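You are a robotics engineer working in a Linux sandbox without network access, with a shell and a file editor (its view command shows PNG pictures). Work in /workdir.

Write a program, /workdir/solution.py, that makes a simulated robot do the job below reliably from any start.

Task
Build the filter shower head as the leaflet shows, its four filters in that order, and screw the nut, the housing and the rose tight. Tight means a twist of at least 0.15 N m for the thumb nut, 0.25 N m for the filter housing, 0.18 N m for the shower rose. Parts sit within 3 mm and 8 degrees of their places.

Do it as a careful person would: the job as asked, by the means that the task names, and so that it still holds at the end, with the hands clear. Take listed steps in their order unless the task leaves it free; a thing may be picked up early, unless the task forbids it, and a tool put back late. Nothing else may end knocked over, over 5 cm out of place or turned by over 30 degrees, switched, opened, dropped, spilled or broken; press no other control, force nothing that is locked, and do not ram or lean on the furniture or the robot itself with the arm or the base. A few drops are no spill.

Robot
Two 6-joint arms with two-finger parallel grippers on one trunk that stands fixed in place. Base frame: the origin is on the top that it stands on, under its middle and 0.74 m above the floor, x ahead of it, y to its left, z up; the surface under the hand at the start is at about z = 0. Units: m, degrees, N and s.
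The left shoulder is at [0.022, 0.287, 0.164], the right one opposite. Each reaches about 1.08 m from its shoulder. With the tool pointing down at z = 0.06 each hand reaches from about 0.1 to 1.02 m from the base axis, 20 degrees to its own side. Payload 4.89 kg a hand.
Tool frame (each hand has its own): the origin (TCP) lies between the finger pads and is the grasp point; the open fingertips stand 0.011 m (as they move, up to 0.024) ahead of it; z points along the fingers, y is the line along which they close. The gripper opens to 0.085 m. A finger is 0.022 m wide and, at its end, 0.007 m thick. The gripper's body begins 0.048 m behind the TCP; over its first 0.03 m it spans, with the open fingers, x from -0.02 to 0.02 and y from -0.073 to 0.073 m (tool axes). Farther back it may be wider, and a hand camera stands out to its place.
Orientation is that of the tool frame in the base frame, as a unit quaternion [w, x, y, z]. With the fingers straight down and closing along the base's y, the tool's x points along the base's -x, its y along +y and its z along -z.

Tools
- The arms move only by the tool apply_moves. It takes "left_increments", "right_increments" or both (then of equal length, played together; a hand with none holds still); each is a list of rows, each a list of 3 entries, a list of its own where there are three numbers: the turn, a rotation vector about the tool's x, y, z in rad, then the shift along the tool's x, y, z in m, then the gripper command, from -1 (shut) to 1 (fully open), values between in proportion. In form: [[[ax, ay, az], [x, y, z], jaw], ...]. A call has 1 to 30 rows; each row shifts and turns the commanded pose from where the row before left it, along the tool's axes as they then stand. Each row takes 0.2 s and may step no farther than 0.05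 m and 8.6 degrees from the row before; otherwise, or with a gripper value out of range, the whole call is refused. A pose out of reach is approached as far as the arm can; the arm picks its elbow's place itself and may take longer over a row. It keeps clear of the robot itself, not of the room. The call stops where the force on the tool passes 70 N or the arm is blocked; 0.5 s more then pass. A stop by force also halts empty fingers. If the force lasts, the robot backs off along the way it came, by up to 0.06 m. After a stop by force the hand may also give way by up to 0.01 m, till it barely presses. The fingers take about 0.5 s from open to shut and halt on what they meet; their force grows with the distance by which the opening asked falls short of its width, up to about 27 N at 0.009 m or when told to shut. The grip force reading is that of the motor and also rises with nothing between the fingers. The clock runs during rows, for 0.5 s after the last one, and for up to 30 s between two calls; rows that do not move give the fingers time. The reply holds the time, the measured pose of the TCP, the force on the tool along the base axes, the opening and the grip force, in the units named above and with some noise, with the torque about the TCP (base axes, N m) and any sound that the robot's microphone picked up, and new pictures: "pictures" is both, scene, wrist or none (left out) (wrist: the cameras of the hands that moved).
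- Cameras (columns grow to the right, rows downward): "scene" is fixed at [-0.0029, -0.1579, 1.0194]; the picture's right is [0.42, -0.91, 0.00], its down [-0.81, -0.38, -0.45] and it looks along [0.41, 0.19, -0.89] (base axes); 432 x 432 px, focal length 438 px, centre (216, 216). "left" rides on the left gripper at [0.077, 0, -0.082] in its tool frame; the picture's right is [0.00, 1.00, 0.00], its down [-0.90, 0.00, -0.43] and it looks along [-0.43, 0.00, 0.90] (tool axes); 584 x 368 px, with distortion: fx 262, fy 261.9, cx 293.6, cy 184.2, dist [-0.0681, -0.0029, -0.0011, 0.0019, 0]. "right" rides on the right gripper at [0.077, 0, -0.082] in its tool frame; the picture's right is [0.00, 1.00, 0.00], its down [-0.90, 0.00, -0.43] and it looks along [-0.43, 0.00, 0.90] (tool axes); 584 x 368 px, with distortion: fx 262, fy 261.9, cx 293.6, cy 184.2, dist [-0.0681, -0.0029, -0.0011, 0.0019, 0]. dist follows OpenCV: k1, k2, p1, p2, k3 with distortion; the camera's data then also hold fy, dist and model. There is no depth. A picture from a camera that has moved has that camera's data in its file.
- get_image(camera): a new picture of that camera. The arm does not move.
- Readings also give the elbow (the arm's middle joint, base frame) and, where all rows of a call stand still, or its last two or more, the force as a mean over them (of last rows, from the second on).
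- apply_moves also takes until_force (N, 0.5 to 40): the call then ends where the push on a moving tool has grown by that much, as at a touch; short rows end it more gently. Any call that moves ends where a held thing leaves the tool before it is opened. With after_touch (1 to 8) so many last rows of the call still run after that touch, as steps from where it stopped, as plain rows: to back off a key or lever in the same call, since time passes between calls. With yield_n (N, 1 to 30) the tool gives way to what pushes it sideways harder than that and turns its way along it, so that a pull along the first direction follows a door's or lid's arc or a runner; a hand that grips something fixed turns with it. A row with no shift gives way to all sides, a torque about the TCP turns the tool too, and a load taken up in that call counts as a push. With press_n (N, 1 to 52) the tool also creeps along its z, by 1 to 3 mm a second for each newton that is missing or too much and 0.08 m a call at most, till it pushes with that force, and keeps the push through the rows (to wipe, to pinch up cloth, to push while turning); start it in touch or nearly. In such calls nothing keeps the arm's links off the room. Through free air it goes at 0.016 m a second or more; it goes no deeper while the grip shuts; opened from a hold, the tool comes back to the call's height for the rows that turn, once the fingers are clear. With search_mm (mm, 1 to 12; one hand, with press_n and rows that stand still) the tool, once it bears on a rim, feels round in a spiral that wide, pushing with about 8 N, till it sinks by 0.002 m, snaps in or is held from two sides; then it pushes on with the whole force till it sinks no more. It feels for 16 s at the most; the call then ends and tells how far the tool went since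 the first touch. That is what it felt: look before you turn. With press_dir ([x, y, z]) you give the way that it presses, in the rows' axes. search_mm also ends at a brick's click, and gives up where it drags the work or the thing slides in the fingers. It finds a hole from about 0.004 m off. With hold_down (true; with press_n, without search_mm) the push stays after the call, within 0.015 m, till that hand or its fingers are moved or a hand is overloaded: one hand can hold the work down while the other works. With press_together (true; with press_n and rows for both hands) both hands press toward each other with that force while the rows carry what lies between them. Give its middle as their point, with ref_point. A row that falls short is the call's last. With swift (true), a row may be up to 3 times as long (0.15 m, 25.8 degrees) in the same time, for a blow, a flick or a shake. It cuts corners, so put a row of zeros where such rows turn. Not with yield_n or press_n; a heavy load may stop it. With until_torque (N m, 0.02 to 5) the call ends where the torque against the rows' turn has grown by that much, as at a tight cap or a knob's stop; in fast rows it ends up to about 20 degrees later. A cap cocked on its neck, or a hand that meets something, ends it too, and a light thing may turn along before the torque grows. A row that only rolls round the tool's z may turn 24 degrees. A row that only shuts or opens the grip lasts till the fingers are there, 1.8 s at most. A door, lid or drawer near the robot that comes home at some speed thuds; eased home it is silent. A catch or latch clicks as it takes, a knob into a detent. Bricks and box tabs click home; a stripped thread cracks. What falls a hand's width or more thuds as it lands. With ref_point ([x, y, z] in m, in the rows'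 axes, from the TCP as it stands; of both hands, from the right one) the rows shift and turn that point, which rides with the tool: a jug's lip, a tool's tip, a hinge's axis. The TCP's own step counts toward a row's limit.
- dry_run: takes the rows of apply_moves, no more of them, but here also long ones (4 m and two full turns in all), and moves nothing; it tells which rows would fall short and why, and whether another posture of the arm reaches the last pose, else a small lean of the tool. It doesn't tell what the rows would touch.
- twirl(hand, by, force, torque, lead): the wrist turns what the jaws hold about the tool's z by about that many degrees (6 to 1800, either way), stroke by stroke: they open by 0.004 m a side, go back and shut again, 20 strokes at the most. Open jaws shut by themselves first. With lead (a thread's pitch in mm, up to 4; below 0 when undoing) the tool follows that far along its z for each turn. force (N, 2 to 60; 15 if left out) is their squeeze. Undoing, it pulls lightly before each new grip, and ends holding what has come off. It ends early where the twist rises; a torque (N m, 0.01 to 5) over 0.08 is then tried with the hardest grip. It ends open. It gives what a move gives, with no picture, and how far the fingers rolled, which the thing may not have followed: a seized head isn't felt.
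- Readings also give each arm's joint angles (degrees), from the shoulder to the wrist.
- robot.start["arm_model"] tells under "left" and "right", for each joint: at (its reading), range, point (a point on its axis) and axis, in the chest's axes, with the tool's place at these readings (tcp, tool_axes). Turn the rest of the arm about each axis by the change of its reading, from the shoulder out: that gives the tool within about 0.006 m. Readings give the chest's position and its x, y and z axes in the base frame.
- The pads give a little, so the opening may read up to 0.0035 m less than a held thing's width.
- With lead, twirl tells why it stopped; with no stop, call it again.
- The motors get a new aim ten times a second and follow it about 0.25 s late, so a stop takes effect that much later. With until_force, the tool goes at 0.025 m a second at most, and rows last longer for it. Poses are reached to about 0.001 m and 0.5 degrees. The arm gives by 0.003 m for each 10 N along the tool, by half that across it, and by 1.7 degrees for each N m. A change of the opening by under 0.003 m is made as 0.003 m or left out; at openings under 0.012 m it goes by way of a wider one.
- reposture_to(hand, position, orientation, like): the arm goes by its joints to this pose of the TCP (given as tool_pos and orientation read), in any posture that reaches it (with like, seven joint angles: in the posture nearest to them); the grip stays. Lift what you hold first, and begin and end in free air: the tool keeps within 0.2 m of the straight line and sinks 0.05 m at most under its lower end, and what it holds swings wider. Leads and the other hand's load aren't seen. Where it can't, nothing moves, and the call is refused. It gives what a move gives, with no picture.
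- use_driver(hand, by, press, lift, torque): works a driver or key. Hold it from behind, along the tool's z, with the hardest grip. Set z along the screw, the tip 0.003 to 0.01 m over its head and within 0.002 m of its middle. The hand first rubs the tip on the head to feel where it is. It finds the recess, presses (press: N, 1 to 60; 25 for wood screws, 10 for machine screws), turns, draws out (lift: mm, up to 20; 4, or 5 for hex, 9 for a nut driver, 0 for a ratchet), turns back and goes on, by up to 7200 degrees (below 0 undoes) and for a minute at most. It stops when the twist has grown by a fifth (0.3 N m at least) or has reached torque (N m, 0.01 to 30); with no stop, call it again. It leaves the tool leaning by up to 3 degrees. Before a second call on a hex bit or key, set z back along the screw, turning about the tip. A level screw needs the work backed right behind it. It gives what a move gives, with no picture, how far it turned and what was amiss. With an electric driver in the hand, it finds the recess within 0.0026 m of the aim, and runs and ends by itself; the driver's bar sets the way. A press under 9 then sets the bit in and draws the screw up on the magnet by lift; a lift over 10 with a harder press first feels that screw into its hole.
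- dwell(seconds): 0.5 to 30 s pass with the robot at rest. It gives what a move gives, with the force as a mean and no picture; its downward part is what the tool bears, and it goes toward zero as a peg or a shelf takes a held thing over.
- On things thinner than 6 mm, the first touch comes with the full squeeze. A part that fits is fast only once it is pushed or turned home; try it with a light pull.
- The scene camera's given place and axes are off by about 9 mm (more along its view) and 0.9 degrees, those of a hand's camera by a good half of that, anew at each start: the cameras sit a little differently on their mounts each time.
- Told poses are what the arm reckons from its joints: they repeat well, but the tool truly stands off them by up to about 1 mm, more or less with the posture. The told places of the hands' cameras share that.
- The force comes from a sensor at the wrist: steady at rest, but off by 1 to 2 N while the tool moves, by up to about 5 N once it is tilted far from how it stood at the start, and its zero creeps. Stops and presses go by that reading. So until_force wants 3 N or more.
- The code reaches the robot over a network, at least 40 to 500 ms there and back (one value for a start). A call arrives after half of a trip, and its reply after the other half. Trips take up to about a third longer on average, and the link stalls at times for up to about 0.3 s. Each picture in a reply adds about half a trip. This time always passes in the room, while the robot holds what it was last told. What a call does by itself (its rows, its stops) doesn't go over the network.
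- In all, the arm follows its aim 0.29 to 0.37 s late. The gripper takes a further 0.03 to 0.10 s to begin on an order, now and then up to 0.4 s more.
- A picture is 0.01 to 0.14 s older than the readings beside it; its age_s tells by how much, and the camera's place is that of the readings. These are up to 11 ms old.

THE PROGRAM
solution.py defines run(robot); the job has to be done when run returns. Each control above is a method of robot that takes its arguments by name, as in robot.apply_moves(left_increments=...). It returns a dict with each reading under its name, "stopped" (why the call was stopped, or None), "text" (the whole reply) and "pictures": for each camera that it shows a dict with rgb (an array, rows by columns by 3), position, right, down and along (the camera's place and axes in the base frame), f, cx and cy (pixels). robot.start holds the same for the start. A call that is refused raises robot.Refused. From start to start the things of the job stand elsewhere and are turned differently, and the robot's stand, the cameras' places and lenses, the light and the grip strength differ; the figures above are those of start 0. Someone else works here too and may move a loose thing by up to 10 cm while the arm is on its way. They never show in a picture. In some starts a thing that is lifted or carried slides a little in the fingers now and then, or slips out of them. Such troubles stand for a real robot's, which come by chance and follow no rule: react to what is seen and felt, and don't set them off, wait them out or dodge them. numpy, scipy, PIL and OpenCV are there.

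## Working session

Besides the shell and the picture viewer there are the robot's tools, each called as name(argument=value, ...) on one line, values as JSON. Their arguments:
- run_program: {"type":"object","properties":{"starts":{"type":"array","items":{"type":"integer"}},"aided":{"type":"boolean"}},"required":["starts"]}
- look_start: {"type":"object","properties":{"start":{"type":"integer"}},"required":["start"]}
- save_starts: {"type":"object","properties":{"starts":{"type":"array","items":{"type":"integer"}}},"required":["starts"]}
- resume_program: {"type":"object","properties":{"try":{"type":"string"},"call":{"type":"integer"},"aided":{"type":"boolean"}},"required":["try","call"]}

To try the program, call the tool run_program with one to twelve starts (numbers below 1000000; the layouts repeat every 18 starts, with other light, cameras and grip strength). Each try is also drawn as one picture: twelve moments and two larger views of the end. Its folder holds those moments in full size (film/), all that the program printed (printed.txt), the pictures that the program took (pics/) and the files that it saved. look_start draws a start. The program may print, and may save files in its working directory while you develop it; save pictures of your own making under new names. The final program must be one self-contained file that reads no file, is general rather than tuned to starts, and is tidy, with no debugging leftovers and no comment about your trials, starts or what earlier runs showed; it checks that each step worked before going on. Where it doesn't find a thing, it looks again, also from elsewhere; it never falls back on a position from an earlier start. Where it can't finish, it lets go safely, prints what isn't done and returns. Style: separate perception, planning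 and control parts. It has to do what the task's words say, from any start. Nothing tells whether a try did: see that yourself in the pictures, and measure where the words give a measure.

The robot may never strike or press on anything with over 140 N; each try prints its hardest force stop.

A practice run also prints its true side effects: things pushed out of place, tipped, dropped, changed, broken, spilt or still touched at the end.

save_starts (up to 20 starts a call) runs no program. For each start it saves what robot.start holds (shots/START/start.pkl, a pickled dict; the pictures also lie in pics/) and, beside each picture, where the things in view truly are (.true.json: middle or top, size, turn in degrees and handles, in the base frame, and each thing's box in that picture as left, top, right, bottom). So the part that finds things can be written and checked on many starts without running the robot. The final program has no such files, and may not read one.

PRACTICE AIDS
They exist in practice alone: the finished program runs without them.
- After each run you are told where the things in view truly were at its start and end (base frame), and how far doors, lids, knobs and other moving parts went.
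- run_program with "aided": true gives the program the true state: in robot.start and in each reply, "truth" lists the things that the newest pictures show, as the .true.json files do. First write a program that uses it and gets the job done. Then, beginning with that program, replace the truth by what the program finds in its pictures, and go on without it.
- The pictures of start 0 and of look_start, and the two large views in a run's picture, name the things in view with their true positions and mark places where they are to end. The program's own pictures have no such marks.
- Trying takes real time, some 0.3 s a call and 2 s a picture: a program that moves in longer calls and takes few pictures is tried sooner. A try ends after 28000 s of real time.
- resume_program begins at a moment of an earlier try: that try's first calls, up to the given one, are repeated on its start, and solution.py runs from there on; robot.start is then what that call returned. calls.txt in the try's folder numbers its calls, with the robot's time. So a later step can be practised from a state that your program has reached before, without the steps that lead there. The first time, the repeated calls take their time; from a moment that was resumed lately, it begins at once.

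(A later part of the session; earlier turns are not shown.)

```bash
cd /workdir && cat src/s3_plan.py
```

```text
# ======================================================================================
# Planning
# ======================================================================================

@dataclass(frozen=True, eq=False)
class Grip:
    """A way to take a part. The fingers close along a line that crosses the part's axis."""
    width: float                  # opening at which the fingers meet the part
    hold: float                   # opening asked for while holding; None keeps a light pinch
    approaches: tuple             # openings on the way in, the preferred one first
    depths: tuple                 # least and most that the fingertips go past the line
    height: float = 0.0           # of the line, along the part's axis
    leans: tuple = (-16, 16)      # leans of the hand with which the part may be put on the base
    skim: float = 1.5 * MM        # least gap under the fingertips
    gentle: bool = False          # the part springs away from a sudden hard pinch

    def __post_init__(self):
        for name in ("width", "hold", "approaches", "depths", "height"):
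            if getattr(self, name) is not None:
                object.__setattr__(self, name, np.multiply(getattr(self, name), MM))


FILTER_GRIP = Grip(40, 34, (52, 46), (-2, 8))
NUT_GRIP = Grip(27.5, 22, (42, 35), (-1, 3))
HOUSING_TOP_GRIP = Grip(54, 40, (72,), (10, 15), height=35)
ROSE_GRIP = Grip(57, 40, (75, 66), (6, 19), height=12.5)
GRIPS = {
    RING: (Grip(30, 31, (16,), (0.5, 1.5), leans=(-8, 8), skim=0.5 * MM),
           Grip(56.2, None, (65, 62), (0.5, 10), leans=(0, 0), skim=1 * MM, gentle=True)),
    STRAINER: (FILTER_GRIP,), FLEECE: (FILTER_GRIP,), ZINC: (FILTER_GRIP,), CARBON: (FILTER_GRIP,),
    CERAMIC: (FILTER_GRIP,), NUT: (NUT_GRIP,), ROSE: (ROSE_GRIP,),
    HOUSING: (Grip(54, 40, (80, 68), (8, 14), leans=(62, 96)), HOUSING_TOP_GRIP),
    WASHER: (Grip(32, 28, (44, 39), (5, 9), leans=(-21, 21), gentle=True),
             Grip(32, None, (42, 38), (0.3, 1.3), skim=0.7 * MM, gentle=True)),
}


@dataclass(frozen=True)
class Thread:
    """How a part is screwed on: so far down its thread, and then to this torque."""
    pitch: float
    length: float
    torque: float
    grip: Grip


THREADS = {NUT: Thread(1.5 * MM, 10 * MM, 0.23, NUT_GRIP),
           HOUSING: Thread(2 * MM, 6 * MM, 0.36, HOUSING_TOP_GRIP),
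           ROSE: Thread(1.5 * MM, 5 * MM, 0.27, ROSE_GRIP)}


@dataclass(frozen=True, eq=False)
class Hold:
    """A part as it sits in the fingers: its middle and its axis in the tool's axes."""
    kind: Kind
    grip: Grip
    offset: np.ndarray
    axis: np.ndarray

    @classmethod
    def of(cls, kind, grip, body, position, axes):
        axis = body.axis @ axes
        return cls(kind, grip, (body.position - position) @ axes,
                   -axis if kind.two_sided and axis[2] > 0 else axis)

    @property
    def lean(self):
        """The lean of the hand at which the part stands upright."""
        return float(np.degrees(np.arctan2(self.axis[0], -self.axis[2])))

    @property
    def fit_to_put_on(self):
        low, high = self.grip.leans
        return low < self.lean < high and abs(self.axis[1]) < 0.08

    def body_at(self, position, axes):
        return Body(self.kind.shape, position + axes @ self.offset, axes @ self.axis)

    def pose_for(self, middle, yaw, lean):
        """The hand's pose that brings the part's middle to a point."""
        pose = Pose(middle, yaw, lean)
        return pose.shifted(-pose.axes @ self.offset)


@dataclass(frozen=True, eq=False)
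class Grasp:
    """A planned grip: where the hand goes, and how far it is open on the way."""
    grip: Grip
    pose: Pose
    opening: float
    depth: float


class Chain:
    """The arm's joints, to tell which poses it reaches without changing its posture."""

    def __init__(self, start, side):
        model, chest = start["arm_model"][side], np.array(start["chest position"])
        turning = [high > low for low, high in model["range"]]
        self.home, self.limits, self.points, self.axes = (
            np.array(model[name], float)[turning] for name in ("at", "range", "point", "axis"))
        self.points += chest
        self.tool = np.array(model["tcp"]) + chest, np.array(model["tool_axes"]).T

    def _solve(self, pose, joints):
        goal_axes = pose.axes
        for _ in range(20):
            turn, shift, points, axes = np.eye(3), np.zeros(3), [], []
            for point, axis, angle in zip(self.points, self.axes, np.radians(joints - self.home)):
                points.append(turn @ point + shift)
                axes.append(turn @ axis)
                turn = turn @ rotation(axis * angle)
                shift = points[-1] - turn @ point
            position = turn @ self.tool[0] + shift
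            miss = np.r_[pose.position - position,
                         0.2 * rotation_vector(goal_axes @ (turn @ self.tool[1]).T)]
            if np.linalg.norm(miss) < 0.5 * MM:
                return joints
            slopes = np.c_[np.cross(axes, position - points), 0.2 * np.array(axes)]
            step = np.degrees(np.linalg.solve(slopes @ slopes.T + 1e-5 * np.eye(6), slopes @ miss))
            joints = joints + step / max(1.0, np.abs(step).max() / 15)
        return None

    def reaches(self, *poses):
        """Whether the arm gets from its home to these poses, clear of its limits."""
        joints = self.home
        for pose in line_through([Pose(self.tool[0]), replace(poses[0], lean=0.0), *poses], 0.1, 25):
            joints = self._solve(pose, joints)
            if joints is None or abs(np.sin(np.radians(joints[4]))) < 0.15:
                return False
            within = np.all((joints > self.limits[:, 0] + 2) & (joints < self.limits[:, 1] - 2))
            if not within and pose.gap(poses[0])[0] + pose.gap(poses[0])[1] < 1e-6:
                return False
        return within


def line_through(poses, step, turn):
    """Poses along straight legs, at most this far and this many degrees apart."""
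    line = [poses[0]]
    for start, goal in zip(poses, poses[1:]):
        distance, angle = start.gap(goal)
        count = int(np.ceil(max(distance / step, angle / turn)))
        line += [start.toward(goal, (i + 1) / count) for i in range(count)]
    return line


@lru_cache(maxsize=None)
def hand_cloud(millimetres):
    """Points on the hand at this opening, as rows of x, y, z and a margin; fingertips first."""
    rows = []
    for (low, high), spacing in zip(hand_boxes(millimetres * MM), HAND_SPACINGS):
        lines = [np.linspace(a, b, int(np.ceil((b - a) / spacing)) + 1) for a, b in zip(low, high)]
        points = np.array(np.meshgrid(*lines)).reshape(3, -1).T
        points = points[((points == low) | (points == high)).any(axis=1)]
        rows.append(np.c_[points, np.full(len(points), max(spacing - 5 * MM, 0))])
    return np.concatenate(rows)


HAND_SPACINGS = np.array([4, 4, 5, 5, 8, 8, 7, 12, 10, 16]) * MM


def hand_points(*openings):
    return np.concatenate([hand_cloud(round(opening / MM)) for opening in openings])


class Planner:
    """Chooses the hand's poses and ways, from what the scene knows."""

    STANDOFF = 65 * MM
    YAWS = np.arange(-146.25, 215, 22.5)
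    LEANS = (0, 10, -10, 20, -25, 30, 45, 58)
    TABLE_LEANS = (-25, 55)

    def __init__(self, scene, chain):
        self.scene, self.chain = scene, chain

    def gaps(self, poses, cloud, kind=None):
        """For each pose, the least distance of a cloud from the ground and from other things."""
        points = np.array([pose.position + cloud[:, :3] @ pose.axes.T for pose in poses])
        bench = self.scene.bench
        things = bench.leaflet_distance(points)
        for body in self.scene.others(kind):
            near = np.abs(points - body.position).max(axis=-1) < body.shape.size + 25 * MM
            things[near] = np.minimum(things[near], body.distance(points[near]))
        return ((bench.ground_distance(points) - cloud[:, 3]).min(axis=1),
                (things - cloud[:, 3]).min(axis=1))

    def route(self, start, goal, opening, hold=None):
        """The corners of the lowest free way: up, across and down."""
        cloud = hand_points(opening)
        if hold:
            hull = hold.body_at(np.zeros(3), np.eye(3)).filling()
            cloud = np.r_[cloud, np.c_[hull, np.full(len(hull), 4 * MM)]]
        for z in np.arange(max(start.position[2], goal.position[2]), 0.46, 0.015):
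            ends = start.at_height(z), goal.at_height(z)
            across_at = [replace(end, lean=float(np.clip(end.lean, -30, 30))) for end in ends]
            legs = [ends[0], *across_at, ends[1]]
            if np.min(self.gaps(line_through(legs, 0.015, 10), cloud)) > 12 * MM:
                break
        return [*legs, goal]

    def viewpoint(self, point, yaw, ray, distance):
        """A free pose from which the camera sees a point, so many degrees off the tool's axis."""
        sight = CAMERA_PLACE + direction(180, ray) * distance
        pose = Pose(point, yaw)
        pose = pose.shifted(-pose.axes @ sight)
        while np.min(self.gaps([pose], hand_points(0.085))) < 15 * MM:
            pose = pose.raised(0.015)
        return pose

    def seated_grasp(self, kind, grip, yaw, lean, opening):
        """The deepest grasp at this yaw and lean that has room for the fingertips, or None."""
        body = self.scene.bodies[kind]
        line = Pose(body.position + body.axis * grip.height, yaw, lean)
        depths = np.arange(grip.depths[1], grip.depths[0] - 1e-6, -0.25 * MM)
        poses = [line.backed(fingertip(grip.width) - depth) for depth in depths]
        cloud = hand_points(opening, grip.width)
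        free = np.min(self.gaps(poses, cloud[cloud[:, 2] > 0], kind), axis=0) >= grip.skim
        first = int(np.argmax(free))
        return Grasp(grip, poses[first], opening, depths[first]) if free.any() else None

    def _ways_to_grasp(self, kind):
        """Grips, yaws and leans for a part, each with a cost, the cheapest first."""
        body = self.scene.bodies[kind]
        turns = [(yaw, 0.0) for yaw in self.YAWS]
        if abs(body.axis[2]) < np.cos(np.radians(4)):
            turns = [(wrap(heading_of(body.axis) + side + askew - 30) + 30, abs(askew) / 4)
                     for side in (0, 180) for askew in (0, -6, 6)]
        ways = []
        for rank, grip in enumerate(GRIPS[kind]):
            for (yaw, cost), lean in product(turns, self.LEANS):
                hold = Hold.of(kind, grip, body, body.position, Pose(body.position, yaw, lean).axes)
                ideal = np.clip(0 if grip.leans[0] <= 0 else 90, *grip.leans)
                cost += (abs(hold.lean - ideal) / 20 + abs(lean) / 40 + abs(yaw) / 200 + rank
                         + (0 if grip.leans[0] < hold.lean < grip.leans[1] else 3))
                ways.append((cost, grip, yaw, lean))
        return sorted(ways, key=lambda way: way[0])

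    def grasp(self, kind, failed):
        """The best grasp of a part. Those that have failed before count as worse."""
        best, lowest = None, np.inf
        for base_cost, grip, yaw, lean in self._ways_to_grasp(kind):
            if base_cost >= lowest:
                break
            base_cost += 2 * sum(old.grip is grip and abs(old.pose.yaw - yaw) < 35
                                 and abs(old.pose.lean - lean) < 12 for old in failed)
            for rank, opening in enumerate(grip.approaches):
                grasp = self.seated_grasp(kind, grip, yaw, lean, opening)
                if not grasp:
                    continue
                pose, before = grasp.pose, grasp.pose.backed(self.STANDOFF)
                poses = line_through([pose.raised(0.16), pose, before, before.raised(0.1)], 0.02, 90)
                ground, things = self.gaps(poses, hand_points(opening), kind)
                cost = (base_cost + rank + max(0.0, 8 - things.min() / MM) / 2
                        + (grip.depths[1] - grasp.depth) / MM / 5)
                if (min(ground.min(), things.min()) > 0 and cost < lowest
                        and self.chain.reaches(before, pose)):
                    best, lowest = grasp, cost
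        if not best:
            raise Setback("the hand has no room to take it")
        return best

    def resting_place(self, hold, start):
        """A pose that stands the held part on a free spot of the board, handy to take again."""
        shape, bench = hold.kind.shape, self.scene.bench
        lean = 0.0 if hold.kind is HOUSING and abs(hold.lean) > 45 else hold.lean
        lean = float(np.clip(lean, *self.TABLE_LEANS))
        axis = Pose(start.position, 0.0, lean).axes @ hold.axis
        yaw = start.yaw
        if tilt_of(axis) > 20 and not hold.kind.two_sided:
            yaw = wrap(-120 - heading_of(axis) - 30) + 30
        spots = table_grid(10 * MM, BOARD_TOP + shape.depth(axis) + MM).reshape(-1, 3)
        room = np.min([-bench.off_board(spots) + 10 * MM, bench.leaflet_distance(spots) - 30 * MM,
                       np.linalg.norm((spots - self.scene.bodies[BASE].position)[:, :2], axis=1) - 0.07]
                      + [body.distance(spots * [1, 1, 0] + UP * 20 * MM)
                         for body in self.scene.others(hold.kind)], axis=0)
        scores = (np.minimum(room - shape.size, 22 * MM)
                  - 0.08 * np.linalg.norm((spots - start.position)[:, :2], axis=1))
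        cloud = hand_points(hold.grip.approaches[0])
        for spot in spots[np.argsort(-scores)[:150]]:
            pose = hold.pose_for(spot, yaw, lean)
            pose = pose.raised(max(0.0, MM - self.gaps([pose], cloud)[0][0]))
            poses = line_through([pose.raised(0.16), pose, pose.backed(self.STANDOFF)], 0.02, 90)
            if (self.gaps(poses, cloud)[1].min() > 4 * MM
                    and self.chain.reaches(pose, replace(pose, yaw=0.0, lean=0.0))):
                return pose
        raise Setback("there is no free spot to put it down")

    def release_pose(self, hold, seated):
        """The lowest pose over this one at which the hand is clear of the base."""
        poses = [seated.raised(lift) for lift in np.arange(1.5, 60, 0.5) * MM]
        free = self.gaps(poses, hand_points(hold.grip.width))[1] > 1 * MM
        return poses[len(poses) - int(np.argmin(free[::-1])) - 1] if not free.all() else poses[0]
```

```bash
cd /workdir && cat src/s4_control.py src/s5_job.py; cat dev/devtail.py dev/build.sh
```

```text
# ======================================================================================
# Control
# ======================================================================================

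class Arm:
    """One arm. Keeps track of the pose that it was last told, as rows build on that."""

    ROW_TIME = 0.2

    def __init__(self, robot, side):
        self.robot, self.side = robot, side
        self.reply = robot.start
        self.jaw = self.opening
        self.aim = Pose(self.position)
        self._adopt_measured()

    def _read(self, name):
        return np.array(self.reply[f"{self.side}_{name}"], float)

    position = property(lambda self: self._read("tool_pos"))
    axes = property(lambda self: quaternion_matrix(self._read("orientation")))
    force = property(lambda self: self._read("force"))
    moment = property(lambda self: self._read("moment"))
    opening = property(lambda self: float(self._read("opening")))
    squeeze = property(lambda self: float(self._read("gripper_force")))
    joints = property(lambda self: self._read("joint angles"))

    def _adopt_measured(self, near_yaw=None):
        """Takes the measured pose as the commanded one."""
        axes = self._aim_axes = self.axes
        near_yaw = self.aim.yaw if near_yaw is None else near_yaw
        yaw = near_yaw + wrap(heading_of(axes[:, 1]) - 90.0 - near_yaw)
        lean = np.degrees(np.arctan2(-axes[:, 2] @ direction(yaw), -axes[2, 2]))
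        self.aim = Pose(self.position, yaw, float(lean))

    def _row(self, turn=(0, 0, 0), shift=(0, 0, 0)):
        command = float(np.clip(self.jaw / 0.085 * 2 - 1, -1, 1))
        return [[float(v) for v in turn], [float(v) for v in shift], command]

    def _follow(self, poses, **options):
        """Plays one row for each pose. Returns why the arm stopped short, or None."""
        for first in range(0, len(poses), 30):
            rows, wrist, yaw = [], self.joints[-1], self.aim.yaw
            for pose in poses[first:first + 30]:
                axes = pose.axes
                rows.append(self._row(rotation_vector(self._aim_axes.T @ axes),
                                      self._aim_axes.T @ (pose.position - self.aim.position)))
                self.aim, self._aim_axes = pose, axes
            try:
                self.reply = self.robot.apply_moves(**{f"{self.side}_increments": rows}, **options)
            except self.robot.Refused as refusal:
                self._adopt_measured(yaw)
                raise Setback(f"a move was refused: {refusal}") from refusal
            stopped = self.reply["stopped"]
            if stopped:
                self._adopt_measured(yaw - (self.joints[-1] - wrist))
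                if "left the tool" in stopped:
                    raise Dropped("it left the fingers")
                return stopped
        return None

    def _line(self, start, goal, speed):
        """Poses along a straight line, easing in and out."""
        distance, angle = start.gap(goal)
        count = int(np.ceil(max(distance / (speed * self.ROW_TIME), angle / 7.5, 1)))
        weights = np.ones(count) if count == 1 else np.r_[0.5, np.ones(count - 1), 0.5]
        return [start.toward(goal, share) for share in np.cumsum(weights) / weights.sum()]

    def move(self, *goals, speed=0.15):
        """Moves through free air along straight lines."""
        for _ in range(2):
            poses, start = [], self.aim
            for goal in goals:
                if max(start.gap(goal)) > 1e-6 or goal is goals[-1] and not poses:
                    poses += self._line(start, goal, speed)
                start = goal
            stopped = self._follow(poses)
            if stopped:
                raise Setback(f"the arm was stopped: {stopped}")
            askew = np.degrees(np.linalg.norm(rotation_vector(self.axes.T @ start.axes)))
            if np.linalg.norm(self.position - start.position) < 2 * MM and askew < 1:
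                return
            self._adopt_measured()
            goals = goals[-1:]
        raise Setback("the arm did not reach its aim")

    def settle(self, goal, tolerance=0.3 * MM):
        """Comes to a pose exactly. The arm ignores very small steps, so it goes by a hop."""
        self.move(goal, speed=0.05)
        for _ in range(3):
            miss = (goal.position - self.position) * [1, 1, 0]
            if np.linalg.norm(miss) < tolerance:
                break
            exact = self.aim.shifted(miss)
            self._follow([exact.raised(2 * MM), exact])

    def feel(self, by, force=3.0, step=1.5 * MM):
        """Shifts the hand slowly. Returns whether it touched something on the way."""
        by = np.asarray(by, float)
        count = int(np.ceil(np.linalg.norm(by) / step))
        start = self.aim
        return bool(self._follow([start.shifted(by * (i + 1) / count) for i in range(count)],
                                 until_force=force))

    def roll(self, angle, lead=0.0, step=23.0, **options):
        """Turns the upright hand clockwise, following a thread. Returns whether it stopped."""
        count = int(np.ceil(abs(angle) / step))
        start = self.aim
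        goal = replace(start.raised(-lead * angle / 360), yaw=start.yaw - angle)
        return bool(self._follow([start.toward(goal, (i + 1) / count) for i in range(count)],
                                 **options))

    def feel_for_hole(self):
        """Feels round with the held part for the hole under it, and pushes it in."""
        self._follow([self.aim] * 2, press_n=5, search_mm=3)
        self._adopt_measured()

    def grip(self, opening):
        self.jaw = opening
        self._follow([self.aim])

    def rest(self, rows=3):
        """Stands still, so that the readings are steady means."""
        self._follow([self.aim] * rows)

    def twist(self):
        """The torque about the vertical with which the work resists a clockwise turn."""
        self.rest()
        return float(self.moment[2])

    def picture(self):
        self._follow([self.aim] * 2, pictures="wrist")
        return self.reply["pictures"][self.side]


# ======================================================================================
# The job
# ======================================================================================

PARKED = Pose(np.array([0.45, 0.29, 0.72]), 0, -30)
SURVEY = [Pose(np.array([0.41, y, 0.29]), 0, 15) for y in (-0.27, -0.03, 0.2)]
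WIDER_SURVEY = [Pose(np.array([x, y, 0.31]), yaw, lean) for x, y, yaw, lean in (
    (0.32, 0.25, 0, 30), (0.32, -0.08, 0, 30), (0.32, -0.40, 0, 30), (0.50, -0.38, 90, 15),
    (0.47, -0.08, 140, 15), (0.50, 0.22, -90, 15))]
CALIBRATION_TURNS = ((-70, 40), (-80, 0), (0, 0), (0, 30), (80, -25), (80, 0), (160, 0))
WORK_YAW, SIDE_YAW = -30.0, -65.0
WIDE = 0.085


class Job:
    """Puts the parts on the base one after the other."""

    STEPS_PER_PART = 16

    def __init__(self, robot):
        self.arm, self.spare_arm = Arm(robot, "right"), Arm(robot, "left")
        self.scene = Scene()
        self.planner = Planner(self.scene, Chain(robot.start, "right"))
        self.hold = None
        self.failed_grasps = []
        self.tight = set()

    # Looking ---------------------------------------------------------------------------

    def look(self):
        arm = self.arm
        picture = arm.picture()
        return View(picture, arm.position, arm.axes, arm.opening, self.scene.camera)

    def look_from(self, pose):
        self.travel(pose)
        return self.look()

    def travel(self, goal):
        arm = self.arm
        known = self.scene.bench is not None
        way = self.planner.route(arm.aim, goal, arm.opening, self.hold) if known else [goal]
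        arm.move(*way, speed=0.05 if self.hold and self.hold.grip.hold is None else 0.15)

    def get_ready(self):
        """Parks the other arm, measures the camera's mount and finds all things."""
        scene = self.scene
        self.spare_arm.move(self.spare_arm.aim.at_height(0.5), PARKED)
        views = []
        for poses in (SURVEY, WIDER_SURVEY):
            views += [self.look_from(pose) for pose in poses]
            scene.bench = Bench.seen_in(views)
            nearest = next((view for view in views[1:] + views[:1]
                            if scene.bench and scene.search([view], BASE)), None)
            if nearest:
                break
        else:
            raise Setback("the filter base was not found")
        for kind in scene.SEARCH_ORDER[1:8]:
            scene.search([nearest], kind)
        marks = [body for body in scene.bodies.values() if tilt_of(body.axis) < 0.1]
        middle = scene.bodies[BASE].position
        views += [self.look_from(Pose(middle + UP * 0.205, yaw, lean))
                  for yaw, lean in CALIBRATION_TURNS]
        if not calibrate(scene.camera, views, marks):
            raise Setback("the camera's views do not agree")
        scene.bodies.clear()
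        scene.update(views[:len(SURVEY)])

    def survey(self, kind):
        """Finds the base and a part anew, from farther afield if need be."""
        self.arm.grip(WIDE)
        views = []
        for poses in (SURVEY, WIDER_SURVEY):
            views += [self.look_from(pose) for pose in poses]
            self.scene.update(views)
            if BASE in self.scene.bodies and (kind in self.scene.bodies or self.inspect(kind)):
                return
        raise Setback("it was not found")

    def locate_base(self, view):
        if not self.scene.recheck([view], BASE):
            raise Setback("the base is not where it was")

    def inspect(self, kind):
        """Looks at the base from the side. Returns whether the part is on it."""
        target = self.scene.seat_of(kind) + UP * (kind.shape.top if kind is not HOUSING else 0)
        self.arm.grip(WIDE)
        view = self.look_from(self.planner.viewpoint(target, SIDE_YAW, 40, 0.2))
        self.locate_base(view)
        return self.scene.find_on_base([view], kind)

    def check_hold(self, view):
        """Measures how the part sits in the fingers. Returns the view without it."""
        hold = self.hold
        body = find_in_hand(view, hold.body_at(view.tool_position, view.tool_axes))
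        if body.match < 0.7 * hold.kind.least_match:
            raise Setback("it is not seen in the fingers")
        self.hold = Hold.of(hold.kind, hold.grip, body, view.tool_position, view.tool_axes)
        return view.without(body.slices())

    # Handling --------------------------------------------------------------------------

    def approach(self, kind):
        """Brings the hand before a part and takes a last look at it. Returns the grasp."""
        scene, planner = self.scene, self.planner
        body = scene.bodies[kind]
        views = [self.look_from(planner.viewpoint(body.position, -45, 15, 0.24))]
        for _ in range(4):
            if not scene.recheck(views[-1:], kind) and not scene.search(views[-1:], kind):
                raise Setback("it is not where it was")
            scene.recheck(views[-2:], kind)
            scene.check_neighbours(views[-1:], kind)
            grasp = planner.grasp(kind, self.failed_grasps)
            before = grasp.pose.backed(planner.STANDOFF)
            distance, angle = before.gap(self.arm.aim)
            if len(views) > 1 and distance < 8 * MM and angle < 10:
                return grasp
            self.arm.grip(max(grasp.opening, 0.06))
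            views.append(self.look_from(before))
        return grasp

    def close_on(self, grip):
        """Shuts the fingers on a part, and checks that they met it."""
        arm = self.arm
        if grip.gentle:
            for opening in grip.width - np.arange(0.4, 3, 0.4) * MM:
                arm.grip(opening)
                arm.rest()
                if arm.squeeze > 0.6:
                    break
                arm.grip(grip.width + 5 * MM)
            else:
                raise Setback("the fingers met nothing")
        if grip.hold is not None:
            arm.grip(grip.hold)
            if abs(arm.opening - grip.width) > 3.5 * MM:
                raise Setback("the fingers did not close on it")

    def pick(self, kind):
        arm = self.arm
        grasp = self.approach(kind)
        grip, pose = grasp.grip, grasp.pose
        self.failed_grasps.append(grasp)
        self.travel(pose.backed(self.planner.STANDOFF))
        arm.grip(grasp.opening)
        near = pose.backed(grasp.depth + 12 * MM)
        stopped = arm.feel(near.position - arm.aim.position, 5, 4 * MM)
        if not stopped:
            arm.settle(near)
            stopped = arm.feel(pose.position - near.position, 4, 2 * MM)
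        if stopped:
            if np.linalg.norm(arm.position - pose.position) > 3 * MM:
                arm.move(arm.aim.backed(30 * MM), speed=0.05)
                raise Setback("something is in the fingers' way")
            arm.move(arm.aim.backed(MM))
        try:
            self.close_on(grip)
        except Setback:
            self.let_go(grasp.opening)
            raise
        hold = Hold.of(kind, grip, self.scene.bodies.pop(kind), arm.position, arm.axes)
        self.hold = replace(hold, offset=hold.offset * [1, 0, 1], axis=unit(hold.axis * [1, 0, 1]))
        arm.move(arm.aim.raised(12 * MM), speed=0.02)
        self.check_hold(self.look())
        self.failed_grasps.pop()

    def let_go(self, opening, back=40 * MM):
        self.hold = None
        self.arm.grip(opening)
        self.arm.move(self.arm.aim.backed(back), speed=0.08)

    def put_down(self):
        """Stands the held part on a free spot of the board."""
        arm, hold = self.arm, self.hold
        pose = self.planner.resting_place(hold, arm.aim)
        self.travel(pose.raised(15 * MM))
        arm.feel(-UP * 15 * MM, 3, 2 * MM)
        body = hold.body_at(arm.position, arm.axes)
        self.let_go(hold.grip.approaches[0])
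        self.scene.bodies[hold.kind] = replace(body, position=body.position
                                               + UP * (BOARD_TOP - body.lowest))

    def line_up(self):
        """Measures the base and the held part in one picture."""
        base, kind = self.scene.bodies[BASE], self.hold.kind
        top = base.position + UP * base.shape.top
        pose = self.planner.viewpoint(top, WORK_YAW, 20, 0.17)
        if kind is HOUSING:
            pose = self.planner.viewpoint(top, WORK_YAW, 10, 0.2).shifted(
                direction(WORK_YAW - 90) * 0.07)
        self.locate_base(self.check_hold(self.look_from(pose)))

    def put_on(self):
        """Lowers the held part over the base and lets go of it. Returns whether it did."""
        arm, scene = self.arm, self.scene
        kind = self.hold.kind
        for attempt in range(3):
            self.line_up()
            hold, base = self.hold, scene.bodies[BASE]
            if not hold.fit_to_put_on:
                return False
            seated = hold.pose_for(scene.seat_of(kind), SIDE_YAW if hold.lean > 45 else WORK_YAW,
                                   hold.lean)
            entry = seated.raised(base.shape.top - kind.shape.bottom - kind.seat)
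            self.travel(entry.raised(20 * MM))
            arm.settle(entry.raised(4 * MM))
            if self.lower(hold, entry, seated, feel_round=attempt > 0):
                self.let_go(hold.grip.approaches[0], 70 * MM if hold.lean > 45 else 30 * MM)
                return True
            arm.move(entry.raised(10 * MM), speed=0.05)
        raise Setback("it does not go onto the base")

    def lower(self, hold, entry, seated, feel_round):
        """Lowers a part from just over the base's top. Returns whether it went down far enough."""
        arm, thread = self.arm, THREADS.get(hold.kind)
        goal = seated.raised(thread.length - 3 * MM) if thread else self.planner.release_pose(hold, seated)
        enough = goal.position[2] + (7 * MM if thread else 4 * MM)
        inside = max(entry.position[2] - 5 * MM, goal.position[2])
        touched = arm.feel(UP * (inside - arm.aim.position[2]), 3, MM)
        if not touched and inside > goal.position[2]:
            touched = arm.feel(UP * (goal.position[2] - inside), 5, 2.5 * MM)
        if touched and arm.position[2] > enough and feel_round:
            arm.feel_for_hole()
        return arm.position[2] < enough

    def centre_ring(self):
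        """Nudges a ring that hangs askew on the boss to the middle, so that it drops."""
        arm = self.arm
        for yaw in (-50, 40):
            pose = Pose(self.scene.seat_of(RING) + UP * 6 * MM, yaw, 35).backed(13 * MM)
            arm.grip(WIDE)
            self.travel(pose.raised(30 * MM))
            if not arm.feel(-UP * 30 * MM, 4, 3 * MM):
                arm.grip(56.5 * MM)
                arm.grip(WIDE)
            arm.move(pose.raised(30 * MM), speed=0.05)
            if not self.inspect(RING) or self.scene.is_seated(RING):
                return

    def screw_down(self, kind):
        """Screws a part down stroke by stroke, until it takes the torque."""
        arm, thread = self.arm, THREADS[kind]
        grip, seat = thread.grip, self.scene.seat_of(kind)
        rise = float(np.clip(self.scene.bodies[kind].position[2] - seat[2], 0, thread.length))
        seated = Pose(seat + UP * (grip.height - grip.depths[1] + fingertip(grip.width)))
        arm.grip(grip.approaches[0])
        self.travel(seated.raised(rise + 40 * MM))
        first_yaw = arm.aim.yaw + arm.joints[-1] + 160
        if arm.feel(-UP * 40 * MM, 4, 3 * MM):
            arm.move(arm.aim.raised(40 * MM))
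            raise Setback("something is in the fingers' way")
        for stroke in range(int(thread.length / thread.pitch * 360 / 280) + 4):
            arm.roll(arm.aim.yaw - first_yaw)
            arm.settle(replace(seated.raised(rise), yaw=first_yaw), 0.5 * MM)
            slack = arm.twist()
            self.close_on(grip)
            push = {} if stroke else {"press_n": 4}
            if arm.roll(280, thread.pitch, 12, until_torque=0.4 * thread.torque, **push):
                if self.tighten(thread, slack):
                    self.tight.add(kind)
                    break
            rise = max(0.0, rise - thread.pitch * (first_yaw - arm.aim.yaw) / 360)
            arm.grip(grip.width + 9 * MM)
        self.let_go(grip.width + 12 * MM)

    def tighten(self, thread, slack):
        """Turns on in small steps. Returns whether the thread came to bear its torque."""
        arm = self.arm
        while arm.joints[-1] < 168:
            arm.roll(2.5, thread.pitch)
            if arm.twist() - slack > thread.torque:
                return True
        return False

    # The order of work -----------------------------------------------------------------

    def advance(self, kind):
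        """Takes the next step with a part. Returns whether the part is built in."""
        scene = self.scene
        if kind not in scene.bodies:
            raise Setback("it is not in sight")
        if scene.is_on_base(kind):
            if scene.is_seated(kind) and (kind not in THREADS or kind in self.tight):
                return True
            if kind is RING:
                self.centre_ring()
                return False
            if kind in THREADS and tilt_of(scene.bodies[kind].axis) < 12:
                self.screw_down(kind)
                self.inspect(kind)
                return False
        self.tight.discard(kind)
        self.pick(kind)
        if self.hold.fit_to_put_on and self.put_on():
            self.inspect(kind)
        else:
            self.put_down()
        return False

    def free_hand(self):
        """Puts down what the hand still holds."""
        try:
            if self.hold:
                self.put_down()
        except Dropped:
            self.hold = None

    def build_in(self, kind):
        self.failed_grasps, trouble = [], None
        for _ in range(self.STEPS_PER_PART):
            try:
                if trouble:
                    self.free_hand()
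                    self.survey(kind)
                    trouble = None
                if self.advance(kind):
                    self.scene.add_to_base(kind)
                    return
            except Setback as setback:
                print(f"{kind.name}: {setback}")
                trouble = setback
                if isinstance(setback, Dropped):
                    self.hold = None
        raise Setback(f"the {kind.name} could not be built in")

    def stand_back(self):
        """Lets go safely and takes the hand away from the work."""
        self.free_hand()
        self.arm.grip(WIDE)
        self.travel(SURVEY[0])


def run(robot):
    job = Job(robot)
    try:
        job.get_ready()
        for kind in LEAFLET_ORDER:
            job.build_in(kind)
    except Setback as setback:
        print(f"Stopped: {setback}")
    try:
        job.stand_back()
    except Setback as setback:
        print(f"The hand could not be cleared: {setback}")
    undone = [kind.name for kind in LEAFLET_ORDER if kind not in job.scene.built]
    print(f"Not built in: {', '.join(undone)}" if undone else "The shower head is built and tight.")


# ---- dev logging
import pickle,time,os,traceback
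LOG=[]; TRACE=open('trace.txt','w'); CTX={'tag':''}; STOP_AFTER=None
def tr(*a): print(*a,file=TRACE,flush=True)
def f1(v,k=1000): return '['+' '.join('%.1f'%(x*k) for x in v)+']'
class Spy:
    def __init__(s,robot): s.r=robot; s.start=robot.start; s.Refused=robot.Refused; s.n=0; s.truth={}; s.t=0; s.last=None
    def apply_moves(s,**k):
        r=s.r.apply_moves(**k); s.n+=1; s.t=r['time']; s.last=r
        if r.get('pictures'): s.truth={t['name']:t for t in r.pop('truth',None) or []}
        o={a:b for a,b in k.items() if 'incre' not in a and a!='pictures'}
        if r['stopped'] or 'search_mm' in o: tr('    stop#%d'%s.n,o,(r['stopped'] or '')[:70],f1(r['right_tool_pos']),r['right_force'],r['right_moment'],{a:b for a,b in r.items() if not a.startswith(('left','right','chest','text','time','stopped','pict','truth'))})
        for l in r['text'].split('\n'):
            if 'sound' in l or 'heard' in l: tr('    SOUND#%d'%s.n,l)
        return r
def tb(name):
    t=SPY.truth.get(name); return 'T%s t%d'%(f1(t['centre']),t['tilt']) if t else 'T?'
def fb(b): return '%s t%.0f m%.2f'%(f1(b.position),tilt_of(b.axis),b.match) if b else None
def wrapm(cls,name,post=None,pre=False):
    f=getattr(cls,name)
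    def g(self,*a,**k):
        old=CTX['tag']
        if cls is Job and name!='look': CTX['tag']=name
        if pre: tr('%s #%d t%.0f'%(name,SPY.n,SPY.t),*[x.name for x in a if isinstance(x,Kind)])
        try: r=f(self,*a,**k)
        except Setback as e:
            if pre: tr('  !!',name,'#%d'%SPY.n,e)
            raise
        finally: tag=CTX['tag']; CTX['tag']=old
        if post: post(self,r,*a)
        return r
    setattr(cls,name,g)
def _look(j,v):
    P=dict(j.arm.reply['pictures']['right']); h=j.hold
    LOG.append(dict(tag=CTX['tag'],n=SPY.n,P=P,p=v.tool_position,R=v.tool_axes,w=v.opening,truth=SPY.truth,mount=j.scene.camera.mount.copy(),built=[k.name for k in j.scene.built],
        bodies={k.name:(b.position,b.axis,b.match) for k,b in j.scene.bodies.items()},hold=h and (h.kind.name,h.offset,h.axis)))
wrapm(Job,'look',_look)
wrapm(Job,'get_ready',lambda j,r:tr(' mount',f1(j.scene.camera.mount),*['\n  %s %s %s'%(k.name,fb(b),'') for k,b in j.scene.bodies.items()]),True)
wrapm(Job,'survey',lambda j,r,k:tr('  found',fb(j.scene.bodies.get(k)),tb(k.name)),True)
wrapm(Job,'inspect',lambda j,r,k:tr('  inspect L%d'%(len(LOG)-1),fb(j.scene.bodies.get(k)),tb(k.name),'base',fb(j.scene.bodies[BASE]),tb('filter base')))
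wrapm(Job,'approach',lambda j,g,k:tr('  approach L%d'%(len(LOG)-1),fb(j.scene.bodies.get(k)),tb(k.name),'grip%d yaw%.0f lean%.0f open%.0f depth%.1f'%(GRIPS[k].index(g.grip),g.pose.yaw,g.pose.lean,g.opening*1000,g.depth*1000)))
def _ch(j,r,v):
    t=SPY.truth.get(j.hold.kind.name)
    tr('  hold L%d'%(len(LOG)-1),f1(j.hold.offset),'lean%.1f side%.1f m%.2f'%(j.hold.lean,np.degrees(j.hold.axis[1]),CTX['m']),t and 'T'+f1((np.array(t['centre'])-v.tool_position)@v.tool_axes)+' t%d'%t['tilt'],'w%.1f g%.1f'%(j.arm.opening*1000,j.arm.squeeze))
wrapm(Job,'check_hold',_ch)
_fih=find_in_hand
def find_in_hand(v,b):
    r=_fih(v,b); CTX['m']=r.match; return r
wrapm(Job,'line_up',lambda j,r:tr('  base',fb(j.scene.bodies[BASE]),tb('filter base')))
wrapm(Job,'lower',lambda j,r,h,e,s,*a:tr('  lower',r,'below entry %.1f over seat %.1f'%((e.position[2]-j.arm.position[2])*1000,(j.arm.position[2]-s.position[2])*1000),j.arm.force))
for n in ('pick','put_on','put_down','centre_ring','screw_down'): wrapm(Job,n,None,True)
wrapm(Arm,'twist',lambda a,r:tr('    twist %.3f yaw%.1f z%.1f F%s'%(r,a.aim.yaw,a.position[2]*1000,a.force)))
_run=run
def run(robot):
    global SPY
    SPY=Spy(robot); t0=time.process_time()
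    try: _run(SPY)
    except Exception: print(traceback.format_exc()[-900:])
    finally: print('calls',SPY.n,'pics',len(LOG),'t%.0f'%SPY.t,'cpu%.0f'%(time.process_time()-t0)); pickle.dump(LOG,open('log.pkl','wb'))
#!/bin/bash
cd /workdir; cat src/s0_head.py src/s1_shapes.py src/s2_view.py src/s2_match.py src/s2_scene.py src/s3_plan.py src/s4_control.py src/s5_job.py > final.py
if [ "$1" = final ]; then cp final.py solution.py; else cat final.py dev/devtail.py $1 > solution.py; fi
python3 -m pyflakes final.py 2>/dev/null; python3 -m py_compile solution.py
```

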